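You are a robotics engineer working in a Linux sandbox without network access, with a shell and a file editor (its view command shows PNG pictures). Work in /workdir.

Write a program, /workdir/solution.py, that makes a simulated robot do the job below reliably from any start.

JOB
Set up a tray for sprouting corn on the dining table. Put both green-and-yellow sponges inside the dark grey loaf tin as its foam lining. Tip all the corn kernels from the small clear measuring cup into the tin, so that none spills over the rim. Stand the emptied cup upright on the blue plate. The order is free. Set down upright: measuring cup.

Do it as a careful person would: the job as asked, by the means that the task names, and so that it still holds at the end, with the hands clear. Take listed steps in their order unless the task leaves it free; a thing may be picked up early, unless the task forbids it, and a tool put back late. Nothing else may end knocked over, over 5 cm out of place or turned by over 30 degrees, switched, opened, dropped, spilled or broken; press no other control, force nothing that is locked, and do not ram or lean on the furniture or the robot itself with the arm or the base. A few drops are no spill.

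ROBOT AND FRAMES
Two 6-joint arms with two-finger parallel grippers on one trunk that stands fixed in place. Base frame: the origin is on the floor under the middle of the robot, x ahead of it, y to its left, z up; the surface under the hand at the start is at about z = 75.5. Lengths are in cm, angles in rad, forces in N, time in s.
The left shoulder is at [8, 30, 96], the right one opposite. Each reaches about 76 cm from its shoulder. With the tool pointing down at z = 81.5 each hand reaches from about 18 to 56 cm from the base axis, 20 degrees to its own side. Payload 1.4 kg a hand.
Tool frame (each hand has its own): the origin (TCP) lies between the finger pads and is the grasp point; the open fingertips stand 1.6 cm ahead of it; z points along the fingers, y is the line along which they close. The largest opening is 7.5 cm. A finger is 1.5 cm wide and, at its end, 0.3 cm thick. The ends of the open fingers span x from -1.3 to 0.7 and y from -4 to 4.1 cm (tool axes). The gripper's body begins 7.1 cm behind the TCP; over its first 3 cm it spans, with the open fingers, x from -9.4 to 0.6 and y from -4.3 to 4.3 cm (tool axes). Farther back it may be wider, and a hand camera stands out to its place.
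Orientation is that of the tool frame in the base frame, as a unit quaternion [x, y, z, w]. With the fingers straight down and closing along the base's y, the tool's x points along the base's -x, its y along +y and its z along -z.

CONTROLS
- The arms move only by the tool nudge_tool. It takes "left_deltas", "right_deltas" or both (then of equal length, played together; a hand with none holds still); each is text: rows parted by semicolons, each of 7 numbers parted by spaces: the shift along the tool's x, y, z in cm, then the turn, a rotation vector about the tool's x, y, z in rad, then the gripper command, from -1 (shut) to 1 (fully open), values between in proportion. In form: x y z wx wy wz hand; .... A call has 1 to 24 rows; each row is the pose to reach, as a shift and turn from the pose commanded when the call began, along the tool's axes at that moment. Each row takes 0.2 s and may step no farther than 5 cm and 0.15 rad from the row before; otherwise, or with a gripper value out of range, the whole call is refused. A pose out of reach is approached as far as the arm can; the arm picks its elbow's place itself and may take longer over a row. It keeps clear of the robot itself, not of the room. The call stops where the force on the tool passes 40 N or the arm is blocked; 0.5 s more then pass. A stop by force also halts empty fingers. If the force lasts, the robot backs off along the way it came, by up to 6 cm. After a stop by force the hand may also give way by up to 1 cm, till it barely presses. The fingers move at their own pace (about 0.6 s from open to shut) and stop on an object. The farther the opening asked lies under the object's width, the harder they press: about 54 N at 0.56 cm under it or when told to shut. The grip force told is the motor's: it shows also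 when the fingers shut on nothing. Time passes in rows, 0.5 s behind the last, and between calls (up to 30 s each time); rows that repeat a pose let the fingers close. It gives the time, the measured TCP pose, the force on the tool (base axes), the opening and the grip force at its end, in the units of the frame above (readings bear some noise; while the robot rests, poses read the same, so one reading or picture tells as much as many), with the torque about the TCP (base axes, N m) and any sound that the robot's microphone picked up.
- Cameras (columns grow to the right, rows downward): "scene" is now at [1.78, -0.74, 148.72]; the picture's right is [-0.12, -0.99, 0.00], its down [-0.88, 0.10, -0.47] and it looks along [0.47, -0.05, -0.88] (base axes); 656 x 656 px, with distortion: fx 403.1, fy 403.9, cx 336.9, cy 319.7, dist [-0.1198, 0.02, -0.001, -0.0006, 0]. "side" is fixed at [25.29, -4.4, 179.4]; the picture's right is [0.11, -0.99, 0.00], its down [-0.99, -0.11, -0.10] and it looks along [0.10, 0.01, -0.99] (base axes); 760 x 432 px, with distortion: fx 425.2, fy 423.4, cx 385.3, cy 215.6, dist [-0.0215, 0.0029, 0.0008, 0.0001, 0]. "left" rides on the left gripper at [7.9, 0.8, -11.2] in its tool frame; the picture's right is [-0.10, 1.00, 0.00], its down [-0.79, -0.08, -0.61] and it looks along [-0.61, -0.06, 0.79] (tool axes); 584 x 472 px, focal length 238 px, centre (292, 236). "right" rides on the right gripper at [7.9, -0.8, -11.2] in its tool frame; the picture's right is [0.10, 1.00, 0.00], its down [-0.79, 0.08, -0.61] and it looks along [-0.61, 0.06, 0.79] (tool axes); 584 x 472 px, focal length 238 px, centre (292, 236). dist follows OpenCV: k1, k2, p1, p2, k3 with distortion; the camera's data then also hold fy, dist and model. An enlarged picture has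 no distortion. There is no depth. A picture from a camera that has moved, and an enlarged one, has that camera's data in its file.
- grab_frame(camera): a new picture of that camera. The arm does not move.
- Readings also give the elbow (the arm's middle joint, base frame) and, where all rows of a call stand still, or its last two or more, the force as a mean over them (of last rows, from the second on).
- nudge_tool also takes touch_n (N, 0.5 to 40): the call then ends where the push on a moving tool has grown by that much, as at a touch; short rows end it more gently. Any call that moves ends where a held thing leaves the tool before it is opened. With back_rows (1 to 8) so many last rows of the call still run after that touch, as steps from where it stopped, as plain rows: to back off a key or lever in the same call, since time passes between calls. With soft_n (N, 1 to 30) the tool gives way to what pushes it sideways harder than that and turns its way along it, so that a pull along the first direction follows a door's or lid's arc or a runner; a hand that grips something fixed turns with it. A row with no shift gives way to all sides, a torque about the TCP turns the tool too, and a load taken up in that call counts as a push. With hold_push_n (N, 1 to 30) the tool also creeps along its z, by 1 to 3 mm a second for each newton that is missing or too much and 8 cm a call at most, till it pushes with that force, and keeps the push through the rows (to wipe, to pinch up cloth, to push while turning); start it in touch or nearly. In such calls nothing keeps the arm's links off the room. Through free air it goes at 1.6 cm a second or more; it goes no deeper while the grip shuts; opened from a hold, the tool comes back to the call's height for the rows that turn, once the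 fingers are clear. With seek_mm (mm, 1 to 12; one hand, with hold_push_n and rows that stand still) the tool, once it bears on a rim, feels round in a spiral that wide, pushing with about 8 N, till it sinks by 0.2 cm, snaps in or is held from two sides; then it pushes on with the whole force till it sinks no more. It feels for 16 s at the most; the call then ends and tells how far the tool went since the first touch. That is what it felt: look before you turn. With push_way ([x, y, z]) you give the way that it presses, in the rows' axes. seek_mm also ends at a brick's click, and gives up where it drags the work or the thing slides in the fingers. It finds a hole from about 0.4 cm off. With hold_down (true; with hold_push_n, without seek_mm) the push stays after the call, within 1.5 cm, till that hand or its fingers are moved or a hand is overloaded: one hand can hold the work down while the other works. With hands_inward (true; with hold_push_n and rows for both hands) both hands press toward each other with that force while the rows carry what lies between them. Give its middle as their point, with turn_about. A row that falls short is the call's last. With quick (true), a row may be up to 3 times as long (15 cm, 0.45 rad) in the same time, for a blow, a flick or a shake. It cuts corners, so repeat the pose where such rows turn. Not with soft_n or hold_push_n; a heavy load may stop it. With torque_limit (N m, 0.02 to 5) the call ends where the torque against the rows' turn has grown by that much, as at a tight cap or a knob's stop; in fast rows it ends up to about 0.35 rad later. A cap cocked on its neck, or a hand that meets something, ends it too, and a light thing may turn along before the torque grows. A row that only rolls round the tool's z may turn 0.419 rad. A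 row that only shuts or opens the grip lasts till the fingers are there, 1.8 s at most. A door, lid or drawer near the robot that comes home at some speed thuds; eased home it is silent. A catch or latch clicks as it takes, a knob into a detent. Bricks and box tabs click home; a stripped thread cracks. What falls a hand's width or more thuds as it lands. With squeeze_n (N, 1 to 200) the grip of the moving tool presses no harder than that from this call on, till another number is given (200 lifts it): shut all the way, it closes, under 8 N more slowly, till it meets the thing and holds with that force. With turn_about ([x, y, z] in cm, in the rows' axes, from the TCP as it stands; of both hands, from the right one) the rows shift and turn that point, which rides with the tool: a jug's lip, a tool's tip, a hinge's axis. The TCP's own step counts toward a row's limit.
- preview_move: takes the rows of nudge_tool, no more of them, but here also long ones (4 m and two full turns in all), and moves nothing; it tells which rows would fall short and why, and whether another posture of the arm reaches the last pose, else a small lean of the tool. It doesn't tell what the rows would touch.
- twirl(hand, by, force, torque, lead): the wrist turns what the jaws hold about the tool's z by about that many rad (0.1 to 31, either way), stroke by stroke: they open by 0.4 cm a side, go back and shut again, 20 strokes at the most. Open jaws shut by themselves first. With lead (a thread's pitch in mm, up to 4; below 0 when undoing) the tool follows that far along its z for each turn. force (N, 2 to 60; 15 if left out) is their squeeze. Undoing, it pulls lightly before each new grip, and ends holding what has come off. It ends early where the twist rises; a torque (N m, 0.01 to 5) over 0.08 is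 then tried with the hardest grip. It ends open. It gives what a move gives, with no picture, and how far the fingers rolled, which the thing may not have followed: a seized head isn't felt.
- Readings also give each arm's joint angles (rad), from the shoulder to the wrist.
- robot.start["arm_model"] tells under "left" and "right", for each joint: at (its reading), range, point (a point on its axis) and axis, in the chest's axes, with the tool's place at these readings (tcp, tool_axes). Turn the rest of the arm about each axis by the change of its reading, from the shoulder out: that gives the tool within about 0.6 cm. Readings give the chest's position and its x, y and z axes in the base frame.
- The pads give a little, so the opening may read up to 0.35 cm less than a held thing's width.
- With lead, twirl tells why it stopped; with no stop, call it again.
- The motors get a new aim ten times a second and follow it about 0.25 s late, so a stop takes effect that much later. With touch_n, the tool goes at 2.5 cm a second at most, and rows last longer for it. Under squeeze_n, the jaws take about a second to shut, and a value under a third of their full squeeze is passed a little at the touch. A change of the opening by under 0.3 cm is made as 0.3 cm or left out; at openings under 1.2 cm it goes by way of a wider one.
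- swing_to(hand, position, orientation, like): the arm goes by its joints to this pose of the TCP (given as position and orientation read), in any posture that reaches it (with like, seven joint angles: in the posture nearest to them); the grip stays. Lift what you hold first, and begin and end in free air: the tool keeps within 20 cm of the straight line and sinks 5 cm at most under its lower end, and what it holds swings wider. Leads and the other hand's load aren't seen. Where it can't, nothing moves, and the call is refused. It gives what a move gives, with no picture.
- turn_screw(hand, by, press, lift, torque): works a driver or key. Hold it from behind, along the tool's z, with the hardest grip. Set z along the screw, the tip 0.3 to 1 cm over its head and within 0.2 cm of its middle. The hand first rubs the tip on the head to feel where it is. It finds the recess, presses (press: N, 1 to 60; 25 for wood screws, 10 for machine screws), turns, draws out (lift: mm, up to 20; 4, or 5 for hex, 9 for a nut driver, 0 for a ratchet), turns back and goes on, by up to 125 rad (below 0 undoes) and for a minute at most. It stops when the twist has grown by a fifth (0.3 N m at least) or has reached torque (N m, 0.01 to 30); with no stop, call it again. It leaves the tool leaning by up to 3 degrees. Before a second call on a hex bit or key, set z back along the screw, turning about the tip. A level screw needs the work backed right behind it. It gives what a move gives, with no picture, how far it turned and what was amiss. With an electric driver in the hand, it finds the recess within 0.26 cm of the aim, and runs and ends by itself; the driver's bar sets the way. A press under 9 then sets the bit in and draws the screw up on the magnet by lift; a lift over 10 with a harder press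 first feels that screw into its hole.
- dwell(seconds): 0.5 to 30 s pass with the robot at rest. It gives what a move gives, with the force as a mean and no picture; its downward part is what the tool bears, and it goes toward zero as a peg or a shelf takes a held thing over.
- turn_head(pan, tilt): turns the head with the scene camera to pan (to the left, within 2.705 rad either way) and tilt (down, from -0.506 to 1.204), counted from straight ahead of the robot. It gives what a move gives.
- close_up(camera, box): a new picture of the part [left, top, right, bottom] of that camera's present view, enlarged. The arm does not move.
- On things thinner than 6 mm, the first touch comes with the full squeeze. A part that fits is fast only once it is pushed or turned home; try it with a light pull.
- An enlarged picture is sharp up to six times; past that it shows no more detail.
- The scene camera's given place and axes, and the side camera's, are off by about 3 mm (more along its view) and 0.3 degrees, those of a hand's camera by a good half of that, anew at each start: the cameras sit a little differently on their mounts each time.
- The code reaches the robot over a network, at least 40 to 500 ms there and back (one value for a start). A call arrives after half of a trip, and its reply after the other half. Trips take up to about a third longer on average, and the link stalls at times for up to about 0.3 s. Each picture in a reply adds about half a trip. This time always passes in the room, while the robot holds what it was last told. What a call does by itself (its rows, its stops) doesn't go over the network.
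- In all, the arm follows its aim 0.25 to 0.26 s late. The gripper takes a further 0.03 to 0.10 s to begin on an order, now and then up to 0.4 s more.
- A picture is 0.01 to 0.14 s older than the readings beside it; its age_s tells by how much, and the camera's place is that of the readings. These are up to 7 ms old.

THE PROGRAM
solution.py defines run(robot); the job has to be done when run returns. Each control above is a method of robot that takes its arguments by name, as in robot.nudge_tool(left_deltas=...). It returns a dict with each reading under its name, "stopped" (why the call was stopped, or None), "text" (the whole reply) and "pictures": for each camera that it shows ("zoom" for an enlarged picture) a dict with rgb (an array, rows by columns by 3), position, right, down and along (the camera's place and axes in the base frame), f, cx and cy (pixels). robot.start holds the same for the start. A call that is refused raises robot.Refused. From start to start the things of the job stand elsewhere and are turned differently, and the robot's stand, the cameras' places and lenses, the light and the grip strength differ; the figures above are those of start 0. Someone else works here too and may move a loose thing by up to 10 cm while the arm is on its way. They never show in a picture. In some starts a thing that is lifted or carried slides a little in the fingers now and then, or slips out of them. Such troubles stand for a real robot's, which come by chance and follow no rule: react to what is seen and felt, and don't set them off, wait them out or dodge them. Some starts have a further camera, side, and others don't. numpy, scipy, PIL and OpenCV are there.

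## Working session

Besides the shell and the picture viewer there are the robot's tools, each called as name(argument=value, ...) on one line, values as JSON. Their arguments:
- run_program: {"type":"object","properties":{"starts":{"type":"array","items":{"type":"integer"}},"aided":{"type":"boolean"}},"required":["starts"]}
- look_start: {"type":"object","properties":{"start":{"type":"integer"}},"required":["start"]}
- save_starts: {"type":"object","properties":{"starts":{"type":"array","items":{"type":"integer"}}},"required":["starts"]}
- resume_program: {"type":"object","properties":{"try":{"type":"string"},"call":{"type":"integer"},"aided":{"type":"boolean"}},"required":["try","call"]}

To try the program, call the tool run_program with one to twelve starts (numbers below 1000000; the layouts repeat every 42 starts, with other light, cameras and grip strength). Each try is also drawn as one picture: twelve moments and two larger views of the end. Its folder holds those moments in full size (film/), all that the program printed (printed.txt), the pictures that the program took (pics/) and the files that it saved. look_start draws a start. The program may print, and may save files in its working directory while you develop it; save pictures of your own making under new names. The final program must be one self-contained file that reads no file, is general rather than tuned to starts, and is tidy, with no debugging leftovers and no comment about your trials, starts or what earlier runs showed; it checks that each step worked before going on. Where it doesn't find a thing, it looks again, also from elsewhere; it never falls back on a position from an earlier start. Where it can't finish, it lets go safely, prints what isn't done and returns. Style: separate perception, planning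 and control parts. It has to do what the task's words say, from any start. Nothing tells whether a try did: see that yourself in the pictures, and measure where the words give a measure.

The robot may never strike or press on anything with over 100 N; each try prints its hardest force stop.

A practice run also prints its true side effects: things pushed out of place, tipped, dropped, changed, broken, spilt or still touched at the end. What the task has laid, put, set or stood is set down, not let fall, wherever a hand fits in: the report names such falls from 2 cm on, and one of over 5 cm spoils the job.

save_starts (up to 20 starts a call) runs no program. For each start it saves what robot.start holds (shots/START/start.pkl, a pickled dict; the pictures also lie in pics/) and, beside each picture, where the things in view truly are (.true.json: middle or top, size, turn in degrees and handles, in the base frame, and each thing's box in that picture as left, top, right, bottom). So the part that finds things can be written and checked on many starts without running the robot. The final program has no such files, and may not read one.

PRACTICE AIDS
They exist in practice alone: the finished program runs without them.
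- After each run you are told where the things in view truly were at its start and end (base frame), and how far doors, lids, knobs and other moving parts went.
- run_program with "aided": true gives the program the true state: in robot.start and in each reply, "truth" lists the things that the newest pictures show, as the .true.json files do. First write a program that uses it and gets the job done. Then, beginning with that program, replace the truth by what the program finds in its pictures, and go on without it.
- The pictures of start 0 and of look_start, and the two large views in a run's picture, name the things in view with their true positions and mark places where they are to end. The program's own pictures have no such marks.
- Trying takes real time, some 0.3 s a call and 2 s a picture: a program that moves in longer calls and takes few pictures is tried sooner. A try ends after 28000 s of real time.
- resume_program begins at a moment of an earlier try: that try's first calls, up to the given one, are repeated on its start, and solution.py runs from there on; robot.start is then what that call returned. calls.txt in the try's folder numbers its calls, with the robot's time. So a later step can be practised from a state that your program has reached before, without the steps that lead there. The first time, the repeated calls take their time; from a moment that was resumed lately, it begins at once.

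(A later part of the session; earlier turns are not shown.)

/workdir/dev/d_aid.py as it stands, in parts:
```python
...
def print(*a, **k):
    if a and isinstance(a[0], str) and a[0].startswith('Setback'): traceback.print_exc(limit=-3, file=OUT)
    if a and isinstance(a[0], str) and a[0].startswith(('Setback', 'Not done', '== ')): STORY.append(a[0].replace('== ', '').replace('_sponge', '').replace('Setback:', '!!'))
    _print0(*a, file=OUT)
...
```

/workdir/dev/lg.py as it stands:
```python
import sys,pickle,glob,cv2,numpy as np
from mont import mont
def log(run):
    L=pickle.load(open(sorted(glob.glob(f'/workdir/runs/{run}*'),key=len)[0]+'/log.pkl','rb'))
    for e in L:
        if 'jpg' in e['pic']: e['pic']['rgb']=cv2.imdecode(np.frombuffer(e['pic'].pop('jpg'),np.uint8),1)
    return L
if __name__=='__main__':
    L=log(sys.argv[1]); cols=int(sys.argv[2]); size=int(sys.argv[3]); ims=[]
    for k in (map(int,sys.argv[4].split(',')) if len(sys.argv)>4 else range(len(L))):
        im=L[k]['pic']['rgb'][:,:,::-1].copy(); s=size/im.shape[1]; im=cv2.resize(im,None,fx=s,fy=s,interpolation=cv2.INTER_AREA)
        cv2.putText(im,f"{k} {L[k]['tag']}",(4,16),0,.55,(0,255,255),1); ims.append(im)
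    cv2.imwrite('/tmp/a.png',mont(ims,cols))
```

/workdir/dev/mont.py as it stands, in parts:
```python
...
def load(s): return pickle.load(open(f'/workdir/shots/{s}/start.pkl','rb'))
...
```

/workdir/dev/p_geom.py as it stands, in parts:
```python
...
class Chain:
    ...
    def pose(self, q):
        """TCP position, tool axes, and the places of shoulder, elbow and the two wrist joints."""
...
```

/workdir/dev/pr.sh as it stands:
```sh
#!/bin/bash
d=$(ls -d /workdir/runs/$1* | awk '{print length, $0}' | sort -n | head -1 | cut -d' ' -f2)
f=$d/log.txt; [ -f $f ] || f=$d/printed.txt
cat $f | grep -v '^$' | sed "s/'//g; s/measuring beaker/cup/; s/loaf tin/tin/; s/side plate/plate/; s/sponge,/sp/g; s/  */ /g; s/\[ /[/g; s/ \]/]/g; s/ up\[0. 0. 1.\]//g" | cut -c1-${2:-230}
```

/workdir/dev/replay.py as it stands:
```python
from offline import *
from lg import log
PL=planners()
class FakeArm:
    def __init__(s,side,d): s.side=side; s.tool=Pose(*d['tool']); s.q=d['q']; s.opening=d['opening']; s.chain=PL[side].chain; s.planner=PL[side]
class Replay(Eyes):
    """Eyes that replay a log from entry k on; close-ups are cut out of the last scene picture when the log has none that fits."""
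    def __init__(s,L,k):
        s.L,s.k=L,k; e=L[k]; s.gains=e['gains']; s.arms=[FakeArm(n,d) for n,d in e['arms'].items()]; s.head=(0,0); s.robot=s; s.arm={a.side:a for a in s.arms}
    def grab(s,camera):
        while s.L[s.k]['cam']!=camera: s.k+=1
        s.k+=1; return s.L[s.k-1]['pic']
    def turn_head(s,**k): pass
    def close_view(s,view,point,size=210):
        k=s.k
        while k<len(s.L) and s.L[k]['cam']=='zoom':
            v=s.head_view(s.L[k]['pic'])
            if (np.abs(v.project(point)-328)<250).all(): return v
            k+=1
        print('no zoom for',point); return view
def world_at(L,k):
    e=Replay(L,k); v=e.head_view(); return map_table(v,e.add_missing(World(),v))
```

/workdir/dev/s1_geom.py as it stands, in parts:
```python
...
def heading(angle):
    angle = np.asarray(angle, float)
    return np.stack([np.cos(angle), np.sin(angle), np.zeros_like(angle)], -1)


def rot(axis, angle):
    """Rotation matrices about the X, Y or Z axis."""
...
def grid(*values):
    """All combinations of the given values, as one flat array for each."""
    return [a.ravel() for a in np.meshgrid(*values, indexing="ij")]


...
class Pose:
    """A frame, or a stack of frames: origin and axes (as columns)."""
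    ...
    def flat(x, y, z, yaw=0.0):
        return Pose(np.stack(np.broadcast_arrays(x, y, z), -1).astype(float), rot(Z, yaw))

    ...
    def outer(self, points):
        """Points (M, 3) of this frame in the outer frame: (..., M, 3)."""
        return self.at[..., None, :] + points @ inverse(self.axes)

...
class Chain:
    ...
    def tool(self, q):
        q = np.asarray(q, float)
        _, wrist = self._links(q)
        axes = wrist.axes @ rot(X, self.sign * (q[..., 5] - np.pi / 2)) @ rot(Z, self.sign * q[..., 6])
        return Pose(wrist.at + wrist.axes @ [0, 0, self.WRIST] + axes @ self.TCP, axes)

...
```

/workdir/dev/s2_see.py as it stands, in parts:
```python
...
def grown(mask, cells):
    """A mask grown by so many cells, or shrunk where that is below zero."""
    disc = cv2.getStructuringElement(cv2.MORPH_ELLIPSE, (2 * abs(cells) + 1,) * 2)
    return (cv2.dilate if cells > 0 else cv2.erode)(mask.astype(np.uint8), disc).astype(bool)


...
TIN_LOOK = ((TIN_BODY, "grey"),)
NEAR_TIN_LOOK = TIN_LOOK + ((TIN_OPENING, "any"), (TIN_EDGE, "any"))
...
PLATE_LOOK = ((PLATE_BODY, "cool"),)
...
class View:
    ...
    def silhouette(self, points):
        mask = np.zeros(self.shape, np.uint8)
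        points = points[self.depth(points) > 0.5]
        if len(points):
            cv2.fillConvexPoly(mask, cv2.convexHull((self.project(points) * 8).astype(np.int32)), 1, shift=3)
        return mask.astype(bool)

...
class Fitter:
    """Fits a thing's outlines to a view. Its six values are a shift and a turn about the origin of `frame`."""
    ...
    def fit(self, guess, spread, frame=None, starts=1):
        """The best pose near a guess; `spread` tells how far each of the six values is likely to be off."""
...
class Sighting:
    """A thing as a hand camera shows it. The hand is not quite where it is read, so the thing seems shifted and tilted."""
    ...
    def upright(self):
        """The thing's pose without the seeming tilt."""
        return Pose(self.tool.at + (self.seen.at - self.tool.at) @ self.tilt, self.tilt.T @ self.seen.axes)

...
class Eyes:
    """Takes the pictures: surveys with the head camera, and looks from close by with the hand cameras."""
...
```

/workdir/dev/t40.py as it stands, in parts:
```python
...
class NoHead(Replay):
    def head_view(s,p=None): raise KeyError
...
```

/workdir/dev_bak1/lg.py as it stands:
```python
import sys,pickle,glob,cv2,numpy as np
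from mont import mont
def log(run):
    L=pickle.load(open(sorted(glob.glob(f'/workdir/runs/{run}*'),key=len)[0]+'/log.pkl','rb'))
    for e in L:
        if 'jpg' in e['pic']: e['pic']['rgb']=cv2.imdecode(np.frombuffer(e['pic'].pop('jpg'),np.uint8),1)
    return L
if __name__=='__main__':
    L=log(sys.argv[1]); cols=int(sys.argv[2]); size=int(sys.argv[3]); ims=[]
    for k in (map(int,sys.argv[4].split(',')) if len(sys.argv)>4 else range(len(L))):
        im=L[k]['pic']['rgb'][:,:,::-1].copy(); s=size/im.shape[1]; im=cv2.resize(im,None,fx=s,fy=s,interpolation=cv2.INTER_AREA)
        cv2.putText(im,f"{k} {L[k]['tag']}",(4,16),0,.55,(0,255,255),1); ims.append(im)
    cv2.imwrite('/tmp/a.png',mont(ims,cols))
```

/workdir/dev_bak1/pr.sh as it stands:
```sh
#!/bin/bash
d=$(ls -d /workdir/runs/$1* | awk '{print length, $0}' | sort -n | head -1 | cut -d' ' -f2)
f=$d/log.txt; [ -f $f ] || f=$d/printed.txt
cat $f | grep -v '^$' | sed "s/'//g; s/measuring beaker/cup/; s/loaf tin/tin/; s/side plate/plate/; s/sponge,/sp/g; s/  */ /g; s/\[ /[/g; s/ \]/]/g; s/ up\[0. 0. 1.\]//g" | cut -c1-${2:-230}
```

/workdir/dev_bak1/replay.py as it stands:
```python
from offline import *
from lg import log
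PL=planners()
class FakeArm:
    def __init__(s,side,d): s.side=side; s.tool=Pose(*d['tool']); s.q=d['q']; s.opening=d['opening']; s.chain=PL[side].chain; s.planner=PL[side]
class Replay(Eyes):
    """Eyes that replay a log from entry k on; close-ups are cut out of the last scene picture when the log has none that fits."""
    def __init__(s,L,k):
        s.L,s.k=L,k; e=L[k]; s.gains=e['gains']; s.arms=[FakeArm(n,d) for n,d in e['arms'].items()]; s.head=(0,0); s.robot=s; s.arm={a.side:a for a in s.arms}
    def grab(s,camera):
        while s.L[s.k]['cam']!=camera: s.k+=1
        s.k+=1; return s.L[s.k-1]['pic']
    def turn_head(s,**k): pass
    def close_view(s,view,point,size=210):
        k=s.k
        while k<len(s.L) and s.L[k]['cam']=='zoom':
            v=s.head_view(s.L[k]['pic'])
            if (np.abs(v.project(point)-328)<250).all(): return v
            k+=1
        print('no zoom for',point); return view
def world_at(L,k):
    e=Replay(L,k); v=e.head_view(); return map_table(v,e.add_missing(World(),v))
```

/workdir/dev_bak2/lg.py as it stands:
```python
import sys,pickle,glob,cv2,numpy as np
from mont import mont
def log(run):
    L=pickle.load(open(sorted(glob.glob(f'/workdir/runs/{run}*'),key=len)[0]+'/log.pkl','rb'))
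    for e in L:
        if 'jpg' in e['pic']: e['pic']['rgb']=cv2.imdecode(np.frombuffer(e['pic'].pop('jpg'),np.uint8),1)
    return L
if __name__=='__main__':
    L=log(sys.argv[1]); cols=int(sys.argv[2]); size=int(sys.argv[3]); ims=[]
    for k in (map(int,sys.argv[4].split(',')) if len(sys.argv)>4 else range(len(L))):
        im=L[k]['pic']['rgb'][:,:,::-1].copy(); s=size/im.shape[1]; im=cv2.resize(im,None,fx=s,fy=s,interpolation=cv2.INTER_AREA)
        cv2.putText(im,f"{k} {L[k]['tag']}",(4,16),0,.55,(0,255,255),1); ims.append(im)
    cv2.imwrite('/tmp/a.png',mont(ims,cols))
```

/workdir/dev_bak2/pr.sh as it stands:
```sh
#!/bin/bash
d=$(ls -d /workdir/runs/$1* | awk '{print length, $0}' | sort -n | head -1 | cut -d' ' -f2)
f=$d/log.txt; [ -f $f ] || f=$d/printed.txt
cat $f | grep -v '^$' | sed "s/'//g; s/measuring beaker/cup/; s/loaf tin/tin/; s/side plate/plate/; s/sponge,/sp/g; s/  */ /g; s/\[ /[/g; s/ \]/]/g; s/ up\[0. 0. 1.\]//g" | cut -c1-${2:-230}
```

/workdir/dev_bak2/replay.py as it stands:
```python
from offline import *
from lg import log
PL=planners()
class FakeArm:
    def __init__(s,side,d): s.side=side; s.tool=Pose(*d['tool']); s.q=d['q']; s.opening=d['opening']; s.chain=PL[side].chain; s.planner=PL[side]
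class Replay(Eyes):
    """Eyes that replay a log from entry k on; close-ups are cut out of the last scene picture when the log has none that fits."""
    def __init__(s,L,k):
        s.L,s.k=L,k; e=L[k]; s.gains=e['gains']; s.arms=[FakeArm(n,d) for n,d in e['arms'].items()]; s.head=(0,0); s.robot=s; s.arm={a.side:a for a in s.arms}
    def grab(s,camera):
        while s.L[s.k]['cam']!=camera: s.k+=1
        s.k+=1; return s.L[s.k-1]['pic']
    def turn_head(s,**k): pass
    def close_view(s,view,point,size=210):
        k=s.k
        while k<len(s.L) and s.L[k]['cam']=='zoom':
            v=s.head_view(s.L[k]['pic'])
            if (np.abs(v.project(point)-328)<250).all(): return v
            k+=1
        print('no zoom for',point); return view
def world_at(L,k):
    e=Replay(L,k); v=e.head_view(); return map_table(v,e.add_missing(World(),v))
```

View /tmp/a.png

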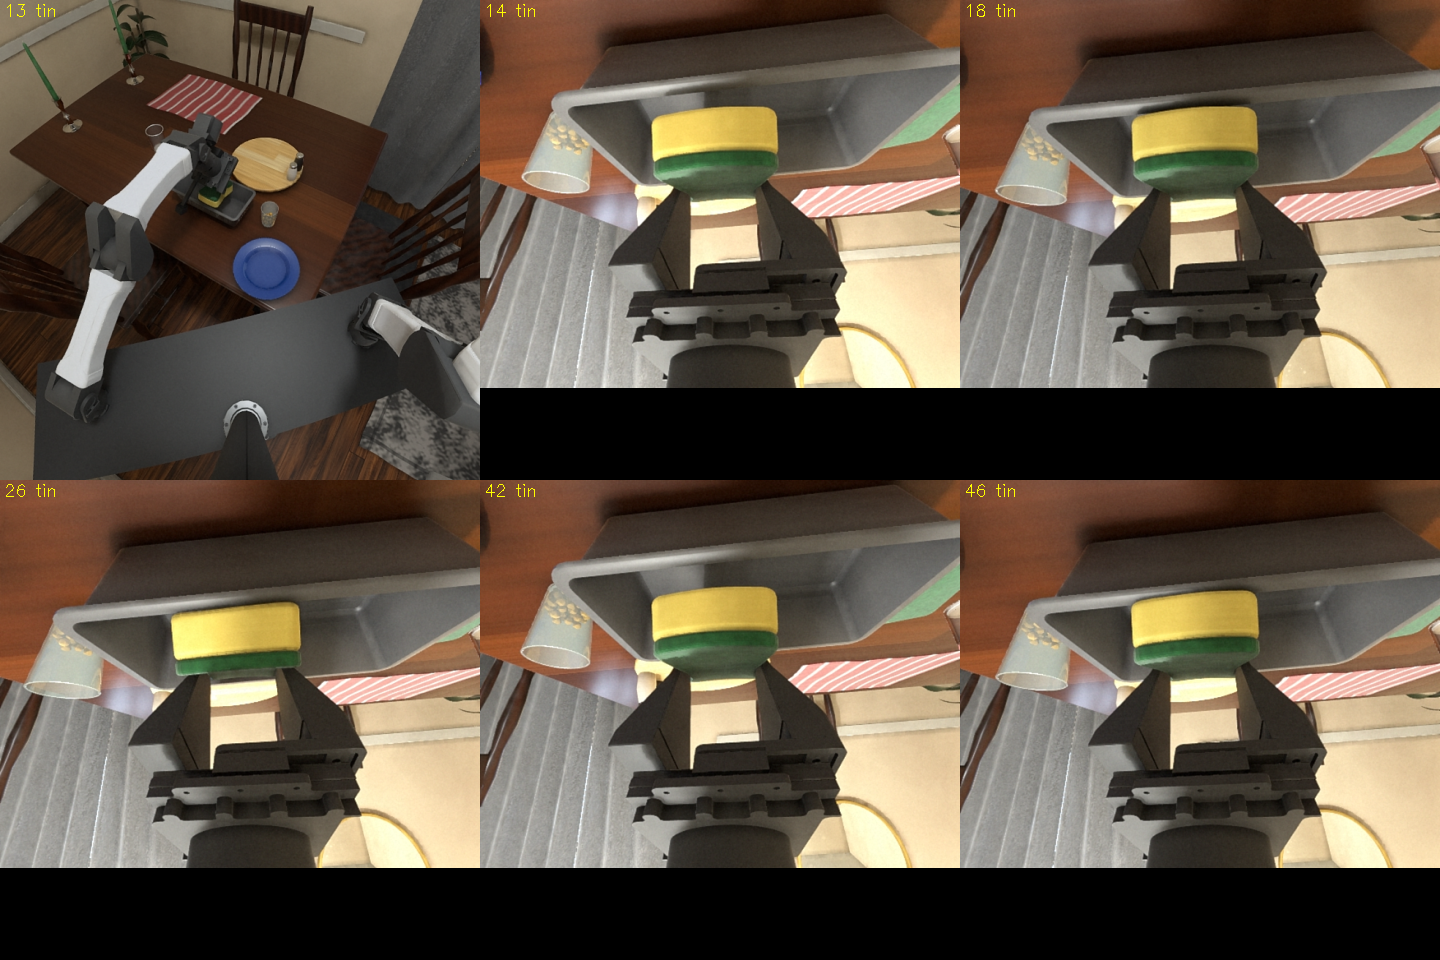

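```bash
cd /workdir/dev; ./pr.sh 032_start70 130 | grep -v "^ shot.*zoom" | sed -n '150,700p' | grep "^ shot.* left sponge\|TEXT\|^==\|-> sponge\|-> tin" | cut -c1-150 | head -60
```

```text
== take_sponge ([42.76 0.89 77.1] yaw133, [42.76 0.89 78.39] yaw133 up[0.34 -0.37 -0.87])
 -> sponge (0.2s) seen [42.98 -0.2 77.15] yaw132 up[0.01 0.02 1.] upright [43.08 -0.03 77.13] shift [0.32 -0.92 0.03] moved False
 -> sponge (0.2s) seen [43.17 -0.13 77.03] yaw132 up[0.01 0.03 1.] upright [43.24 0. 77.02] shift [0.48 -0.89 -0.08] moved False
 -> sponge (0.1s) seen [43.2 -0.04 76.96] yaw132 up[0.02 0.03 1.] upright [43.26 0.04 76.96] shift [0.5 -0.85 -0.14] moved False
 -> sponge (0.2s) seen [43.27 -0.07 76.95] yaw131 up[0.03 0.04 1.] upright [43.3 -0.03 76.95] shift [0.54 -0.93 -0.15] moved False
== lay_sponge ([0.64 0. 1.06] yaw-0 up[-0.5 -0. -0.87])
 -> tin (0.2s) seen [57.18 -5.76 75.2] yaw44 up[0.03 0.01 1.] upright [57.65 -5.61 75.34] shift [0.52 -0.71 -0.16] moved False
 -> tin (0.2s) seen [57.35 -5.77 75.2] yaw44 up[0.03 0.01 1.] upright [57.69 -5.64 75.34] shift [0.57 -0.73 -0.16] moved False
 -> tin (0.2s) seen [57.33 -5.78 75.24] yaw44 up[0.03 0.01 1.] upright [57.64 -5.7 75.34] shift [0.51 -0.8 -0.16] moved False
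== release_sponge ([0.58 0. 1.2] yaw0 up[-0.5 -0. -0.87])
 -> sponge_in_hand (0.0s) False
== slide_sponge ([73.71 5.66 77.1] yaw148, Slide above=True from [72.46 5.78 79.72] to [67.43 15.34 79.72] end [69.05 14.51 77.1] 
 shot 74 left sponge [(sp [54.4, -7.8, 78.1], 79.7, 135), (tin, [57.3, -4.9, 79.0], 0, -135.0), (sp [73.8, 5.5, 77.1], 78.7, -31),
 -> sponge (0.2s) None
== let_go ()
== slide_sponge ([73.72 5.66 77.1] yaw148, Slide above=True from [72.47 5.78 79.72] to [67.44 15.34 79.72] end [69.06 14.51 77.1] 
 shot 79 left sponge [(sp [54.4, -7.8, 78.1], 79.7, 135), (tin, [57.3, -4.9, 79.0], 0, -135.0), (sp [73.8, 5.5, 77.1], 78.7, -31),
 -> sponge (0.2s) None
== let_go ()
 TEXT left joints allow a turn about the tools z of: [0.175, -0.524] / stops so far: 1, the hardest at 40 N / stopped in row 6 (le
== slide_sponge ([73.72 5.65 77.1] yaw148, Slide above=True from [72.47 5.77 79.72] to [67.43 15.32 79.72] end [69.05 14.49 77.1] 
 shot 84 left sponge [(sp [54.4, -7.8, 78.1], 79.7, 135), (tin, [57.3, -4.9, 79.0], 0, -135.0), (sp [73.8, 5.5, 77.1], 78.7, -31),
 -> sponge (0.2s) None
== let_go ()
 TEXT left joints allow a turn about the tools z of: [0.175, -0.524] / stops so far: 2, the hardest at 40 N / stopped in row 5 (le
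== slide_sponge ([73.67 5.64 77.1] yaw147, Slide above=True from [72.43 5.77 79.72] to [67.45 15.35 79.72] end [69.07 14.52 77.1] 
 shot 89 left sponge [(sp [54.4, -7.8, 78.1], 79.7, 135), (tin, [57.3, -4.9, 79.0], 0, -135.0), (sp [73.8, 5.5, 77.1], 78.7, 148),
 -> sponge (0.2s) None
== let_go ()
== slide_sponge ([73.67 5.65 77.1] yaw147, Slide above=True from [72.43 5.77 79.72] to [67.46 15.36 79.72] end [69.08 14.53 77.1] 
 shot 94 left sponge [(sp [54.4, -7.8, 78.1], 79.7, 135), (tin, [57.3, -4.9, 79.0], 0, -135.0), (sp [73.8, 5.5, 77.1], 78.7, 148),
 -> sponge (0.2s) None
== let_go ()
== slide_sponge ([73.68 5.64 77.1] yaw147, Slide above=True from [72.43 5.77 79.72] to [67.46 15.35 79.72] end [69.07 14.52 77.1] 
 shot 99 left sponge [(sp [54.4, -7.8, 78.1], 79.7, 135), (tin, [57.3, -4.9, 79.0], 0, -135.0), (sp [73.8, 5.5, 77.1], 78.7, 148),
 -> sponge (0.1s) None
== let_go ()
== slide_sponge ([73.68 5.64 77.1] yaw147, Slide above=True from [72.43 5.77 79.72] to [67.46 15.35 79.72] end [69.07 14.52 77.1] 
 shot 104 left sponge [(sp [54.4, -7.8, 78.1], 79.7, 135), (tin, [57.3, -4.9, 79.0], 0, -135.0), (sp [73.8, 5.5, 77.1], 78.7, 148)
 -> sponge (0.2s) None
== let_go ()
== slide_sponge ([73.68 5.65 77.1] yaw147, Slide above=True from [72.43 5.78 79.72] to [67.45 15.36 79.72] end [69.06 14.52 77.1] 
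 shot 109 left sponge [(sp [54.4, -7.8, 78.1], 79.7, 135), (tin, [57.3, -4.9, 79.0], 0, -135.0), (sp [73.8, 5.5, 77.1], 78.7, 148)
 -> sponge (0.2s) None
== let_go ()
== slide_sponge ([73.68 5.65 77.1] yaw147, Slide above=True from [72.43 5.77 79.72] to [67.45 15.36 79.72] end [69.07 14.52 77.1] 
 shot 114 left sponge [(sp [54.4, -7.8, 78.1], 79.7, 135), (tin, [57.3, -4.9, 79.0], 0, -135.0), (sp [73.8, 5.5, 77.1], 78.7, 148)
 -> sponge (0.2s) None
== let_go ()
== slide_sponge ([73.68 5.65 77.1] yaw147, Slide above=True from [72.43 5.78 79.72] to [67.44 15.36 79.72] end [69.06 14.53 77.1] 
 shot 119 left sponge [(sp [54.4, -7.8, 78.1], 79.7, 135), (tin, [57.3, -4.9, 79.0], 0, -135.0), (sp [73.8, 5.5, 77.1], 78.7, 148)
 -> sponge (0.2s) None
== let_go ()
== slide_sponge ([73.68 5.64 77.1] yaw147, Slide above=True from [72.43 5.77 79.72] to [67.45 15.35 79.72] end [69.06 14.52 77.1] 
 shot 124 left sponge [(sp [54.4, -7.8, 78.1], 79.7, 135), (tin, [57.3, -4.9, 79.0], 0, -135.0), (sp [73.8, 5.5, 77.1], 78.7, 148)
 -> sponge (0.2s) None
== let_go ()
== slide_sponge ([73.68 5.64 77.1] yaw147, Slide above=True from [72.43 5.77 79.72] to [67.46 15.35 79.72] end [69.07 14.52 77.1] 
 shot 129 left sponge [(sp [54.4, -7.8, 78.1], 79.7, 135), (tin, [57.3, -4.9, 79.0], 0, -135.0), (sp [73.8, 5.5, 77.1], 78.7, 148)
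 -> sponge (0.2s) None
```

```bash
cd /workdir/dev; python3 lg.py 032_start70 3 480 3,74,84,89,94,129; ./pr.sh 032_start70 400 | grep -v "^ shot" | grep -B12 -A6 "TEXT" | grep -v "File\|\^\^\|expect\|raise\|seen = "| head -50; ./pr.sh 032_start70 400 | grep "^ t[0-9]" | sed -n '75,140p' | cut -c1-130 | tail -40
```

```text
 -> sponge (0.2s) None
Traceback (most recent call last):
<run_path>.Setback: a sponge is not where it was
Setback: a sponge is not where it was.
== let_go ()
 TEXT left joints allow a turn about the tools z of: [0.175, -0.524] / stops so far: 1, the hardest at 40 N / stopped in row 6 (left hand): the force on the tool passed its limit at 40 N (the readings are from after the stop); the commanded pose is now the measured one
 t193.6 left n6 at[71.37 6.02 90.31] off[0. 0. 0.] [0. 0. 0.] F[8.4 -2.1 -1.] w0.0 gf0.1 room0.14
 t199.0 left n28 at[31.86 39.78 133.52] off[-1.08 0.09 0.54] [-0.3 -3.2 -0.4] F[0.8 -0.8 5.] w0.0 gf0.1 room0.65
 t200.4 left n4 at[26.45 44.86 132.65] off[-1.01 0.18 -0.41] [-1. -2.3 -0.2] F[-0.5 1.7 5.1] w0.0 gf0.1 room0.64
 -> survey (2.5s) tin [57.11 -4.91 75.5] yaw45 | plate [29.91 -14.69 75.5] yaw-0 | cup [45.44 -19.97 75.5] yaw0 corn True | sp [73.72 5.65 77.1] yaw148 | sp [54.58 -7.9 77.76] yaw136 up[-0.03 -0.09 1.]
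== slide_sponge ([73.72 5.65 77.1] yaw148, Slide above=True from [72.47 5.77 79.72] to [67.43 15.32 79.72] end [69.05 14.49 77.1] yaw148)
 t210.0 left n30 at[67.16 7.4 108.58] off[-0.5 0.17 0.91] [-0.1 -1.4 0.2] F[-11.4 3.6 -3.5] w0.0 gf0.1 room0.44
--
 -> sponge (0.2s) None
Traceback (most recent call last):
<run_path>.Setback: a sponge is not where it was
Setback: a sponge is not where it was.
== let_go ()
 TEXT left joints allow a turn about the tools z of: [0.175, -0.524] / stops so far: 2, the hardest at 40 N / stopped in row 5 (left hand): the force on the tool passed its limit at 40 N (the readings are from after the stop); the commanded pose is now the measured one
 t213.9 left n6 at[71.26 5.83 87.89] off[0. 0. 0.] [0. 0. 0.] F[-13.4 3.2 -6.1] w0.0 gf0.0 room0.18
 t219.3 left n28 at[29.58 40.6 133.02] off[-3.52 1. 0.09] [-1.6 -7. -0.4] F[1.9 -0.7 4.6] w0.0 gf0.1 room0.65
 t220.7 left n4 at[24.11 45.88 131.97] off[-3.35 1.2 -1.09] [-1.7 -6.8 0.1] F[2.4 -0.7 2.6] w0.0 gf0.0 room0.64
 -> survey (2.7s) tin [57.12 -4.92 75.5] yaw45 | plate [29.91 -14.68 75.5] yaw0 | cup [45.44 -19.97 75.5] yaw0 corn True | sp [73.67 5.64 77.1] yaw147 | sp [54.58 -7.89 77.75] yaw136 up[-0.03 -0.09 1.]
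== slide_sponge ([73.67 5.64 77.1] yaw147, Slide above=True from [72.43 5.77 79.72] to [67.45 15.35 79.72] end [69.07 14.52 77.1] yaw147)
 t230.5 left n26 at[73.97 9.45 94.83] off[1. -0.08 5.52] [-2. -6.7 0.1] F[-16. 5.3 -2.2] w0.0 gf0.1 room0.29
 t350.6 left n26 at[74.13 9.47 94.51] off[1.16 -0.1 5.19] [-2.1 -6.9 -0.2] F[-17.3 4.1 -1.2] w0.0 gf0.1 room0.29
 t351.6 left n2 at[74.13 5.5 92.07] off[1.7 -0.28 6.35] [-2.1 -7.6 -0.1] F[-16.8 4.9 -1.3] w0.0 gf0.0 room0.21
 t354.2 left n9 at[72.34 6.32 101.38] off[0.09 0.14 2.81] [-1.2 -3.5 0.2] F[17.4 -6. 2.] w0.0 gf0.1 room0.22
 t359.8 left n27 at[27.86 42.4 132.44] off[-3.35 1.04 -0.66] [-2. -6.6 -0.] F[-1.4 1.5 0.8] w0.0 gf0.0 room0.65
 t360.9 left n3 at[24.15 45.86 131.98] off[-3.31 1.18 -1.08] [-2. -6.6 -0.1] F[2.4 -0.1 -2.3] w0.0 gf0.0 room0.64
 t370.8 left n26 at[73.85 9.57 94.2] off[0.88 0.04 4.89] [-2. -6.4 0.1] F[-15. 3.9 -2.7] w0.0 gf0.1 room0.29
 t371.7 left n2 at[74.01 5.53 91.97] off[1.58 -0.24 6.25] [-2.2 -7.7 -0.] F[-17.2 5.3 -1.6] w0.0 gf0.1 room0.21
 t374.4 left n9 at[72.41 6.28 100.9] off[0.28 0.07 2.43] [-1.1 -3.3 0.1] F[17.7 -5.3 1.5] w0.0 gf0.0 room0.26
 t379.8 left n27 at[27.94 42.57 132.45] off[-3.28 1.21 -0.65] [-2.1 -6.4 0.] F[0. 1.4 -1.2] w0.0 gf0.1 room0.65
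 t381.0 left n3 at[24.09 45.9 132.] off[-3.37 1.22 -1.06] [-1.8 -6.6 0.1] F[2.2 -0.7 1.5] w0.0 gf0.2 room0.64
 t390.7 left n26 at[73.85 9.54 94.61] off[0.87 -0.01 5.29] [-1.9 -6.8 0.] F[-16. 4.2 -2.3] w0.0 gf0.2 room0.29
 t391.7 left n2 at[73.97 5.7 91.53] off[1.54 -0.07 5.81] [-2.1 -7.7 0.1] F[-12.8 3.9 0.4] w0.0 gf0.0 room0.21
 t394.3 left n8 at[73.25 6.07 102.25] off[0.22 0.03 4.22] [-1.7 -5.3 0.] F[17. -4.7 1.9] w0.0 gf0.0 room0.11
 t399.7 left n27 at[27.77 42.34 133.3] off[-3.51 1.04 0.12] [-1.1 -7.5 -0.1] F[1. -1.5 4.8] w0.0 gf0.0 room0.65
 t401.1 left n3 at[24.11 45.85 131.72] off[-3.35 1.17 -1.34] [-2.1 -6.3 -0.1] F[-0.8 1.4 -3.2] w0.0 gf0.0 room0.64
 t409.7 right n29 at[47.51 -20.54 108.02] off[-0.04 -0.01 0.42] [0. -0.5 -0.2] F[1.6 -2.5 2.1] w7.51 gf0.0 room0.47
 t411.3 right n5 at[45.66 -20.14 90.33] off[0.26 0.13 0.53] [0.1 -0.7 -0.3] F[-1.3 -0.1 2.9] w7.51 gf0.0 room0.47
 t413.5 right n7 at[45.89 -19.94 85.66] off[0.25 0.1 0.47] [-0. -0.9 -0.4] F[-0.5 -0.2 2.9] w7.51 gf0.1 room0.47
 t415.7 right n7 at[46.06 -19.99 80.65] off[0.16 0.16 0.3] [0.1 -0.4 -0.5] F[-0.6 -0.1 1.5] w7.51 gf0.1 room0.48
 t417.1 right n3 at[46.43 -20.17 80.76] off[0.04 0.25 0.18] [0.1 -0.1 -0.4] F[-6.2 2.6 2.8] w7.51 gf0.1 room0.49
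 t419.9 right n1 at[46.39 -20.13 80.76] off[-0. 0.29 0.18] [0.2 -0.2 0.] F[-3.4 2. 1.1] w4.73 gf10.5 room0.49
 t421.7 right n6 at[46.04 -19.97 89.39] off[-0.35 0.16 -0.87] [0.1 1.2 -0.] F[0. 0.3 -3.] w4.73 gf10.8 room0.48
 t424.6 right n8 at[56.81 -10.78 90.61] off[-0.08 0.04 0.31] [0.7 0.1 0.1] F[-4.5 -1.2 0.5] w4.73 gf10.8 room0.13
 t431.6 right n15 at[58.12 -10.54 86.13] off[-0.33 -0.03 -1.09] [0.2 1.6 -0.3] F[-5.6 -3. -2.3] w4.73 gf11.2 room0.57
 t438.4 right n13 at[58.19 -9.58 87.16] off[-0.14 0.07 -0.99] [0.2 1.8 -0.2] F[2.6 0.5 -0.8] w4.73 gf10.9 room0.62
 t442.2 right n16 at[57.51 -8.75 88.53] off[0.07 0.13 -0.5] [0.2 1. -0.1] F[2.1 1.3 -0.1] w4.73 gf10.4 room0.43
 t446.0 right n16 at[56.67 -8.26 92.28] off[0.23 0.02 0.4] [0.7 0.1 -0.5] F[2.7 1.4 0.6] w4.73 gf10.7 room0.37
 t449.7 right n10 at[56.57 -8.06 91.6] off[0.26 0.11 0.59] [0.8 -0.2 -0.5] F[2.2 0.3 1.1] w4.73 gf10.7 room0.37
 t456.7 right n28 at[57.67 -10.92 89.83] off[0.09 0.34 0.6] [-0. -0.7 0.2] F[-1.2 0.4 1.8] w4.48 gf10.3 room0.25
 t458.1 right n4 at[57.15 -10.54 90.16] off[0.01 0.33 0.44] [-0.4 -0.4 0.5] F[0. 0.5 1.2] w4.48 gf10.2 room0.13
 t461.9 right n14 at[30.11 -14.63 90.22] off[0.24 0.35 -0.08] [-0.1 -0. -0.1] F[3.9 0.2 -1.2] w4.48 gf10.3 room0.27
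 t464.3 right n7 at[29.55 -15.03 85.42] off[0.15 0.29 0.12] [-0.5 0.2 -0.5] F[-0.9 2.6 2.4] w4.43 gf15.4 room0.29
 t466.2 right n5 at[29.79 -15.02 82.28] off[0.08 0.3 0.09] [-0.5 0.2 -0.4] F[-0.3 0.2 1.6] w4.43 gf15.0 room0.30
 t467.8 right n3 at[29.82 -15.01 81.52] off[0.11 0.31 0.13] [-0.5 0.1 -0.2] F[1.3 0.2 1.8] w4.43 gf15.6 room0.30
 t469.0 right n3 at[29.81 -15.03 80.62] off[0.1 0.29 0.03] [-0.5 0.3 -0.2] F[-0.2 0.3 1.9] w4.43 gf15.5 room0.30
 t470.2 right n3 at[29.88 -14.95 80.12] off[0.17 0.37 0.33] [-0.1 0.2 -0.2] F[-0.5 1. 2.8] w4.43 gf15.9 room0.30
 t471.5 right n3 at[30. -14.64 80.07] off[0.29 0.68 1.08] [2.3 -0.7 -0.1] F[-0.3 0.3 5.3] w4.41 gf15.4 room0.30
 t472.7 right n3 at[30.06 -14.48 80.01] off[0.35 0.84 1.82] [4.1 -0.8 -0.1] F[-3. -2.2 14.8] w4.41 gf15.1 room0.30
 t474.1 right n4 at[29.89 -14.76 80.] off[0.18 0.56 0.29] [1.6 -0.1 -0.3] F[2.6 -0.1 -2.1] w4.41 gf15.4 room0.30
 t475.1 right n1 at[29.8 -14.87 79.92] off[0.09 0.45 0.21] [1. 0.3 -0.4] F[0.9 -0.7 -1.8] w7.51 gf0.0 room0.30
```

View /tmp/a.png

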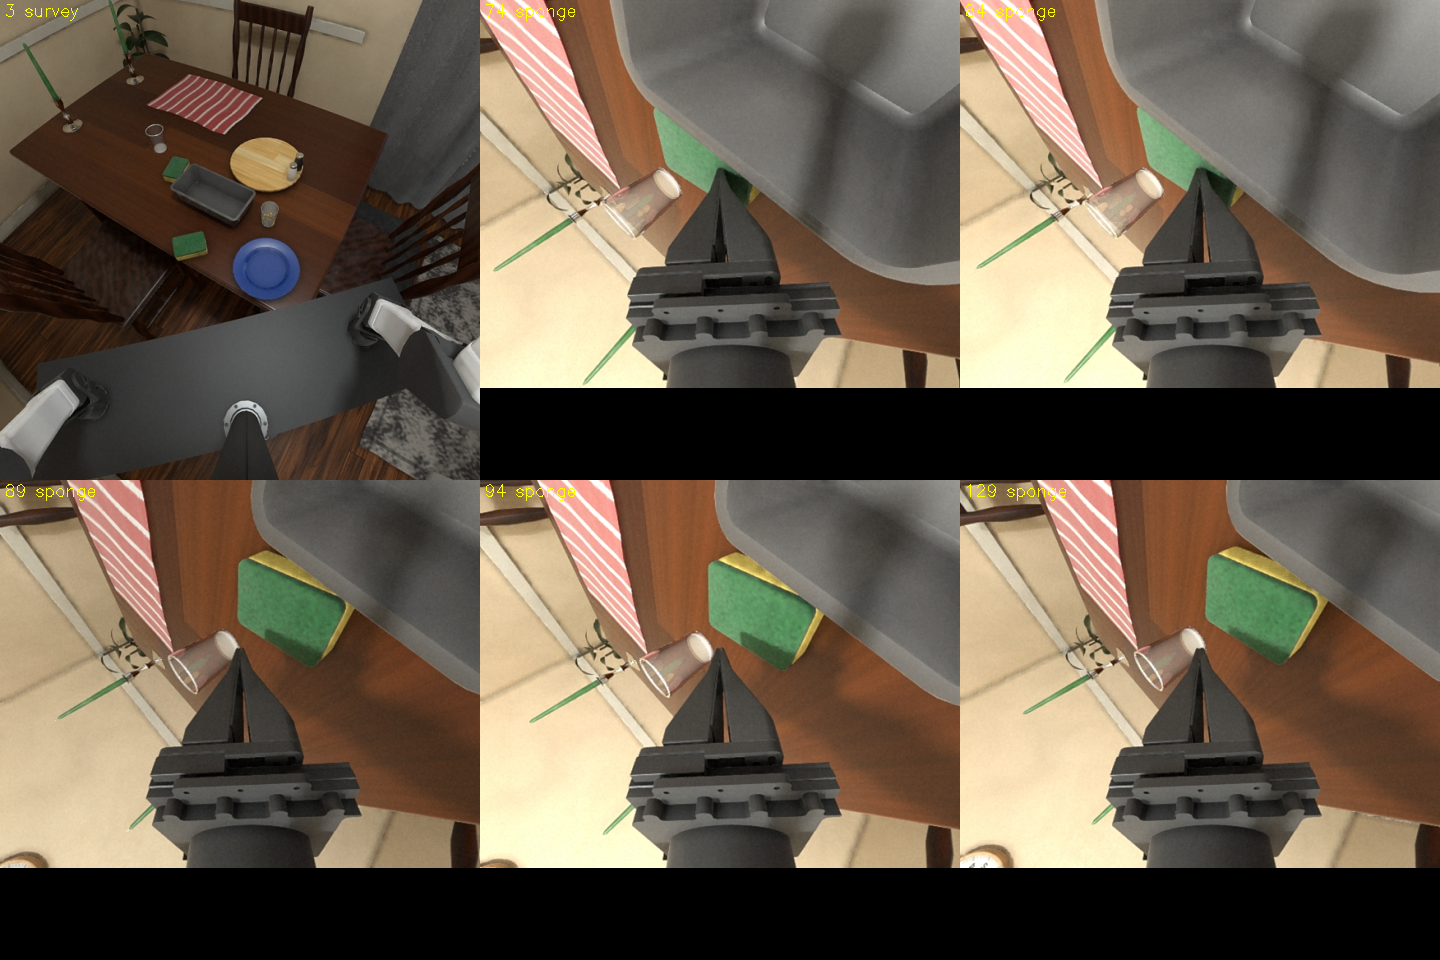

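```bash
cd /workdir/dev; cat > t42.py <<'E'
import re,glob,numpy as np
np.set_printoptions(precision=2,suppress=True,linewidth=200)
rows={}
for f in sorted(glob.glob('/workdir/runs/0[23]*/log.txt')):
    for l in open(f):
        m=re.match(r'\s+-> (sponge|tin|cup|plate) .*up\[(.*?)\] upright.*shift \[(.*?)\] moved False',l)
        if m:
            u=np.array(m.group(2).split(),float); s=np.array(m.group(3).split(),float)
            if abs(u[2])>0.9: rows.setdefault(m.group(1),[]).append((np.degrees(np.arcsin(np.hypot(*u[:2]))),np.hypot(*s[:2]),s[2],f.split('/')[3]))
for k,v in rows.items():
    a=np.array([x[:3] for x in v]); print(k,len(a)); 
    for j,n in enumerate(('tilt','xy','z')): print('  ',n,np.quantile(a[:,j],[0,.02,.1,.5,.9,.98,1]))
    print('   big',sorted({x[3] for x in v if x[0]>6.5}))
E
python3 t42.py; grep -h "TEXT.*stopped" /workdir/runs/0[23]*/log.txt | cut -c1-330 | sed 's/.*stopped in/stopped in/' | sort | uniq -c | sort -rn | head -20; grep -n "stop" /workdir/runs/032_start70/calls.txt | head; head -c 1500 /workdir/runs/032_start70/calls.txt
```

```text
sponge 765
   tilt [ 0.    0.    0.57  2.07  4.05  4.73 24.46]
   xy [0.03 0.12 0.3  0.85 1.68 2.38 2.98]
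   z [-1.99 -1.23 -0.94  0.09  0.79  1.26  2.06]
   big ['029_start110', '032_start70']
tin 421
   tilt [0.   0.   0.57 1.72 3.09 4.14 5.41]
   xy [0.01 0.05 0.18 0.62 1.3  1.69 2.6 ]
   z [-1.25 -0.96 -0.5   0.24  0.79  1.08  1.55]
   big []
cup 173
   tilt [0.   0.   0.   0.81 2.02 3.48 4.62]
   xy [0.06 0.18 0.33 0.77 1.43 1.69 1.76]
   z [-0.83 -0.72 -0.3   0.28  0.81  1.25  1.62]
   big []
plate 126
   tilt [0.   0.   0.   1.28 2.87 3.53 4.14]
   xy [0.03 0.06 0.17 0.49 1.26 1.64 1.92]
   z [-0.95 -0.6  -0.45 -0.03  0.56  0.72  0.78]
   big []
     14 stopped in row 1 (left hand): the held thing left the tool; the commanded pose is now the measured one
      8 stopped in row 1 (right hand): the held thing left the tool; the commanded pose is now the measured one
      1 stopped in row 7 (right hand): the held thing left the tool; the commanded pose is now the measured one
      1 stopped in row 6 (left hand): the force on the tool passed its limit at 40 N (the readings are from after the stop); the commanded pose is now the measured one
      1 stopped in row 5 (left hand): the force on the tool passed its limit at 40 N (the readings are from after the stop); the commanded pose is now the measured one
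      1 stopped in row 3 (right hand): the force on the tool passed its limit at 45 N (the readings are from after the stop); the commanded pose is now the measured one
      1 stopped in row 20 (left hand): the force on the tool passed its limit at 51 N (the readings are from after the stop); the commanded pose is now the measured one
      1 stopped in row 2 (right hand): the held thing left the tool; the commanded pose is now the measured one
1 0.1 s grab_frame
2 0.3 s grab_frame
3 0.5 s grab_frame
4 4.8 s nudge_tool
5 9.0 s nudge_tool
6 9.0 s grab_frame
7 9.8 s close_up
8 10.0 s close_up
9 10.3 s close_up
10 17.3 s nudge_tool
11 18.9 s nudge_tool
12 19.0 s grab_frame
13 21.1 s nudge_tool
14 21.1 s grab_frame
15 22.8 s nudge_tool
16 22.8 s grab_frame
17 24.2 s nudge_tool
18 24.3 s grab_frame
19 25.7 s nudge_tool
20 27.5 s nudge_tool
21 27.6 s grab_frame
22 31.2 s nudge_tool
23 31.3 s grab_frame
24 31.6 s grab_frame
25 31.8 s grab_frame
26 35.1 s grab_frame
27 36.6 s nudge_tool
28 36.7 s grab_frame
29 37.0 s grab_frame
30 37.2 s grab_frame
31 40.5 s grab_frame
32 42.0 s nudge_tool
33 42.1 s grab_frame
34 42.3 s grab_frame
35 42.5 s grab_frame
36 46.0 s grab_frame
37 47.4 s nudge_tool
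38 47.5 s grab_frame
39 47.8 s grab_frame
40 47.9 s grab_frame
41 51.4 s grab_frame
42 52.9 s nudge_tool
43 53.0 s grab_frame
44 53.2 s grab_frame
45 53.4 s grab_frame
46 56.7 s grab_frame
47 58.2 s nudge_tool
48 60.0 s nudge_tool
49 60.0 s grab_frame
50 60.5 s grab_frame
51 60.6 s grab_frame
52 64.2 s grab_frame
53 65.6 s nudge_tool
54 65.7 s grab_frame
55 66.0 s grab_frame
56 66.1 s grab_frame
57 69.6 s grab_frame
58 70.9 s nudge_tool
59 72.8 s nudge_tool
60 72.9 s grab_frame
61 73.1 s grab_frame
62 73.3 s grab_frame
63 76.8 s grab_frame
64 78.4 s nudge_tool
65 78.5 s grab_frame
66 78.7 s grab_frame
67 78.9 s grab_frame
68 83.4 s nudge_tool
69 86.7 s nudge_tool
70 86.8 s grab_frame
71 87.1 s grab_frame
72 87.2 s grab_frame
73 91.0 s 
```

```bash
cd /workdir/dev; cat > t43.py <<'E'
from replay import *
import glob,os,sys,pickle,time
tag=sys.argv[1]; rng=np.random.default_rng(1)
runs=[os.path.basename(os.path.dirname(p)) for p in sorted(glob.glob('/workdir/runs/03[12]*/log.pkl'))]
REC=[]
look={'tin':NEAR_TIN_LOOK,'plate':PLATE_LOOK}[tag]
if len(sys.argv)>2: look=TIN_LOOK
turns=[-0.25,0,0.25] if tag=='tin' else [0.0]
spread=Eyes.HAND_ERROR*Eyes.ON_TABLE*(1 if tag=='tin' else Eyes.ROUND)
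for run in runs:
    L=log(run)
    for k,e in enumerate(L):
        if e['tag']!=tag or e['cam']!='scene' or L[k+1]['cam']=='scene' or L[k+1]['tag']!=tag or rng.random()<(0.5 if tag=='tin' else 0.0): continue
        a=e['args']; known=Pose(*a[2]); R=Replay(L,k); arm=R.arm[L[k+1]['cam']]
        t=[t for t in e['truth'] if t['name']=={'tin':'loaf tin','plate':'side plate'}[tag]]
        if t and np.linalg.norm(np.array(t[0]['centre'][:2])-known.at[:2])>2: continue
        view=R.head_view(); fitter=Fitter(view,look,grown(view.silhouette(arm.tool.outer(a[1])),8))
        for trial in range(3):
            kn=known if trial==0 else Pose(known.at+heading(rng.uniform(0,7))*rng.uniform(4.5,10),rot(Z,rng.uniform(-.3,.3))@known.axes)
            t0=time.time()
            near=fitter.fit(kn,0.3*spread)
            x, y, turn = grid(np.arange(-9, 10, 4.5), np.arange(-9, 10, 4.5), turns)
            guesses = Pose.flat(kn.at[0] + x, kn.at[1] + y, kn.at[2], kn.yaw + turn)[np.hypot(x, y) < 11.0]
            far=[fitter.fit(guesses[j], spread) for j in range(len(guesses))]
            fits=[(f.support,f.in_sight,np.linalg.norm((f.pose.at-known.at)[:2]),Sighting(kn,f.pose,arm.tool).moved) for f in [near]+far]
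            REC.append(dict(run=run,k=k,trial=trial,first=len(a)<4 or a[3] is None,z=arm.tool.at[2],cup=len(a[1])<100,fits=np.array(fits,float)))
    pickle.dump(REC,open(f'/tmp/t40_h{tag}{len(sys.argv)}.pkl','wb'))
E
(OMP_NUM_THREADS=1 timeout 570 python3 t43.py tin > /tmp/t40a.txt 2>&1 &) ; OMP_NUM_THREADS=1 timeout 200 python3 t43.py plate;  OMP_NUM_THREADS=1 timeout 370 python3 t43.py tin 1; cat /tmp/t40a.txt; ls -la /tmp/t40_*
```

```text
-rw-r--r-- 1 agent agent  92296 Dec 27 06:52 /tmp/t40_hplate2.pkl
-rw-r--r-- 1 agent agent 159985 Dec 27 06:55 /tmp/t40_htin2.pkl
-rw-r--r-- 1 agent agent 364651 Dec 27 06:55 /tmp/t40_htin3.pkl
-rw-r--r-- 1 agent agent  92303 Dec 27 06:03 /tmp/t40_plate.pkl
-rw-r--r-- 1 agent agent 307103 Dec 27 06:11 /tmp/t40_tin.pkl
```

```bash
cd /workdir/dev; sleep 100; python3 - <<'E'
import pickle,numpy as np
np.set_printoptions(precision=2,suppress=True,linewidth=200)
Q=[0,.03,.1,.25,.5,.75,.9,.97,1]
for tag in ('htin2','htin3','hplate2'):
    R=pickle.load(open(f'/tmp/t40_{tag}.pkl','rb'))
    q=lambda f:f[...,0]*np.sqrt(f[...,1])
    B=[r['fits'] for r in R if r['trial']==0]; M=[r['fits'] for r in R if r['trial']]
    print(tag,len(R))
    print(' base support',np.quantile([F[0,0] for F in B],Q),'in_sight',np.quantile([F[0,1] for F in B],Q),'err',np.quantile([F[0,2] for F in B],Q))
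    print(' base margin',np.sort([max([q(f) for f in F[1:] if f[3] and f[0]>0.8]+[0])-q(F[0]) for F in B])[-8:])
    print(' moved near support',np.quantile([F[0,0] for F in M],Q))
    print(' moved margin',np.quantile([max([q(f) for f in F[1:] if f[2]<2]+[0])-q(F[0]) for F in M],Q))
    print(' err of best',np.quantile([F[q(F).argmax(),2] for F in M],Q))
E
for t in htin2 htin3 hplate2; do python3 t41.py $t | grep "old\|p0.5\|p0.25"; done
```

```text
htin2 108
 base support [0.   0.82 0.83 0.89 0.98 1.   1.   1.   1.  ] in_sight [0.   0.31 0.38 0.46 0.56 0.64 0.69 0.78 0.79] err [0.   0.02 0.03 0.04 0.05 0.1  0.14 0.16 0.19]
 base margin [-0.56 -0.43 -0.38 -0.32 -0.24 -0.22 -0.2   0.  ]
 moved near support [0.   0.   0.16 0.24 0.39 0.46 0.5  0.62 0.78]
 moved margin [0.   0.24 0.28 0.34 0.46 0.56 0.64 0.69 0.76]
 err of best [ 0.01  0.02  0.04  0.06  0.1   0.16  0.38 13.05 21.81]
htin3 171
 base support [0.   0.83 0.92 1.   1.   1.   1.   1.   1.  ] in_sight [0.   0.36 0.38 0.46 0.61 0.68 0.73 0.82 0.82] err [0.   0.01 0.01 0.02 0.04 0.06 0.1  0.14 0.16]
 base margin [-0.2  -0.19 -0.19 -0.18 -0.18 -0.16 -0.16  0.  ]
 moved near support [0.   0.   0.   0.02 0.06 0.19 0.34 0.56 0.89]
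 moved margin [-0.03  0.36  0.46  0.58  0.67  0.76  0.82  0.84  0.91]
 err of best [ 0.02  0.03  0.04  0.09  0.14  0.25  0.36  0.53 12.93]
hplate2 117
 base support [0. 0. 1. 1. 1. 1. 1. 1. 1.] in_sight [0.   0.   0.2  0.59 0.66 0.68 0.69 0.7  0.74] err [0.   0.   0.04 0.09 0.11 0.18 0.22 0.26 0.26]
 base margin [-0.6  -0.5  -0.45 -0.45 -0.43  0.    0.    0.35]
 moved near support [0.   0.   0.   0.06 0.12 0.2  0.25 0.33 0.5 ]
 moved margin [-0.09  0.    0.37  0.62  0.71  0.76  0.78  0.8   0.81]
 err of best [ 0.06  0.08  0.1   0.15  0.2   0.35  0.51  7.82 14.17]
old [[('none', 1), ('ok', 35)], [('WS', 1), ('none', 2), ('ok', 68), ('wm', 1)]]
p0.25 m0.03 [[('none', 1), ('ok', 35)], [('none', 2), ('ok', 70)]]
p0.25 m0.06 [[('none', 1), ('ok', 35)], [('none', 2), ('ok', 70)]]
p0.25 m0.1 [[('none', 1), ('ok', 35)], [('none', 2), ('ok', 70)]]
p0.25 m0.15 [[('none', 1), ('ok', 35)], [('none', 2), ('ok', 70)]]
p0.5 m0.03 [[('none', 1), ('ok', 35)], [('none', 2), ('ok', 69), ('wm', 1)]]
p0.5 m0.06 [[('none', 1), ('ok', 35)], [('none', 2), ('ok', 69), ('wm', 1)]]
p0.5 m0.1 [[('none', 1), ('ok', 35)], [('none', 2), ('ok', 69), ('wm', 1)]]
p0.5 m0.15 [[('none', 1), ('ok', 35)], [('none', 2), ('ok', 69), ('wm', 1)]]
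old [[('none', 1), ('ok', 56)], [('WS', 1), ('none', 2), ('ok', 111)]]
p0.25 m0.03 [[('none', 1), ('ok', 56)], [('none', 2), ('ok', 112)]]
p0.25 m0.06 [[('none', 1), ('ok', 56)], [('none', 2), ('ok', 112)]]
p0.25 m0.1 [[('none', 1), ('ok', 56)], [('none', 2), ('ok', 112)]]
p0.25 m0.15 [[('none', 1), ('ok', 56)], [('none', 2), ('ok', 112)]]
p0.5 m0.03 [[('none', 1), ('ok', 56)], [('none', 2), ('ok', 112)]]
p0.5 m0.06 [[('none', 1), ('ok', 56)], [('none', 2), ('ok', 112)]]
p0.5 m0.1 [[('none', 1), ('ok', 56)], [('none', 2), ('ok', 112)]]
p0.5 m0.15 [[('none', 1), ('ok', 56)], [('none', 2), ('ok', 112)]]
old [[('none', 2), ('ok', 36), ('wm', 1)], [('none', 4), ('ok', 72), ('wm', 2)]]
p0.25 m0.03 [[('none', 2), ('ok', 36), ('wm', 1)], [('none', 4), ('ok', 72), ('wm', 2)]]
p0.25 m0.06 [[('none', 2), ('ok', 36), ('wm', 1)], [('none', 4), ('ok', 72), ('wm', 2)]]
p0.25 m0.1 [[('none', 2), ('ok', 36), ('wm', 1)], [('none', 4), ('ok', 72), ('wm', 2)]]
p0.25 m0.15 [[('none', 2), ('ok', 36), ('wm', 1)], [('none', 4), ('ok', 72), ('wm', 2)]]
p0.5 m0.03 [[('none', 2), ('ok', 36), ('wm', 1)], [('none', 4), ('ok', 72), ('wm', 2)]]
p0.5 m0.06 [[('none', 2), ('ok', 36), ('wm', 1)], [('none', 4), ('ok', 72), ('wm', 2)]]
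p0.5 m0.1 [[('none', 2), ('ok', 36), ('wm', 1)], [('none', 4), ('ok', 72), ('wm', 2)]]
p0.5 m0.15 [[('none', 2), ('ok', 36), ('wm', 1)], [('none', 4), ('ok', 72), ('wm', 2)]]
```

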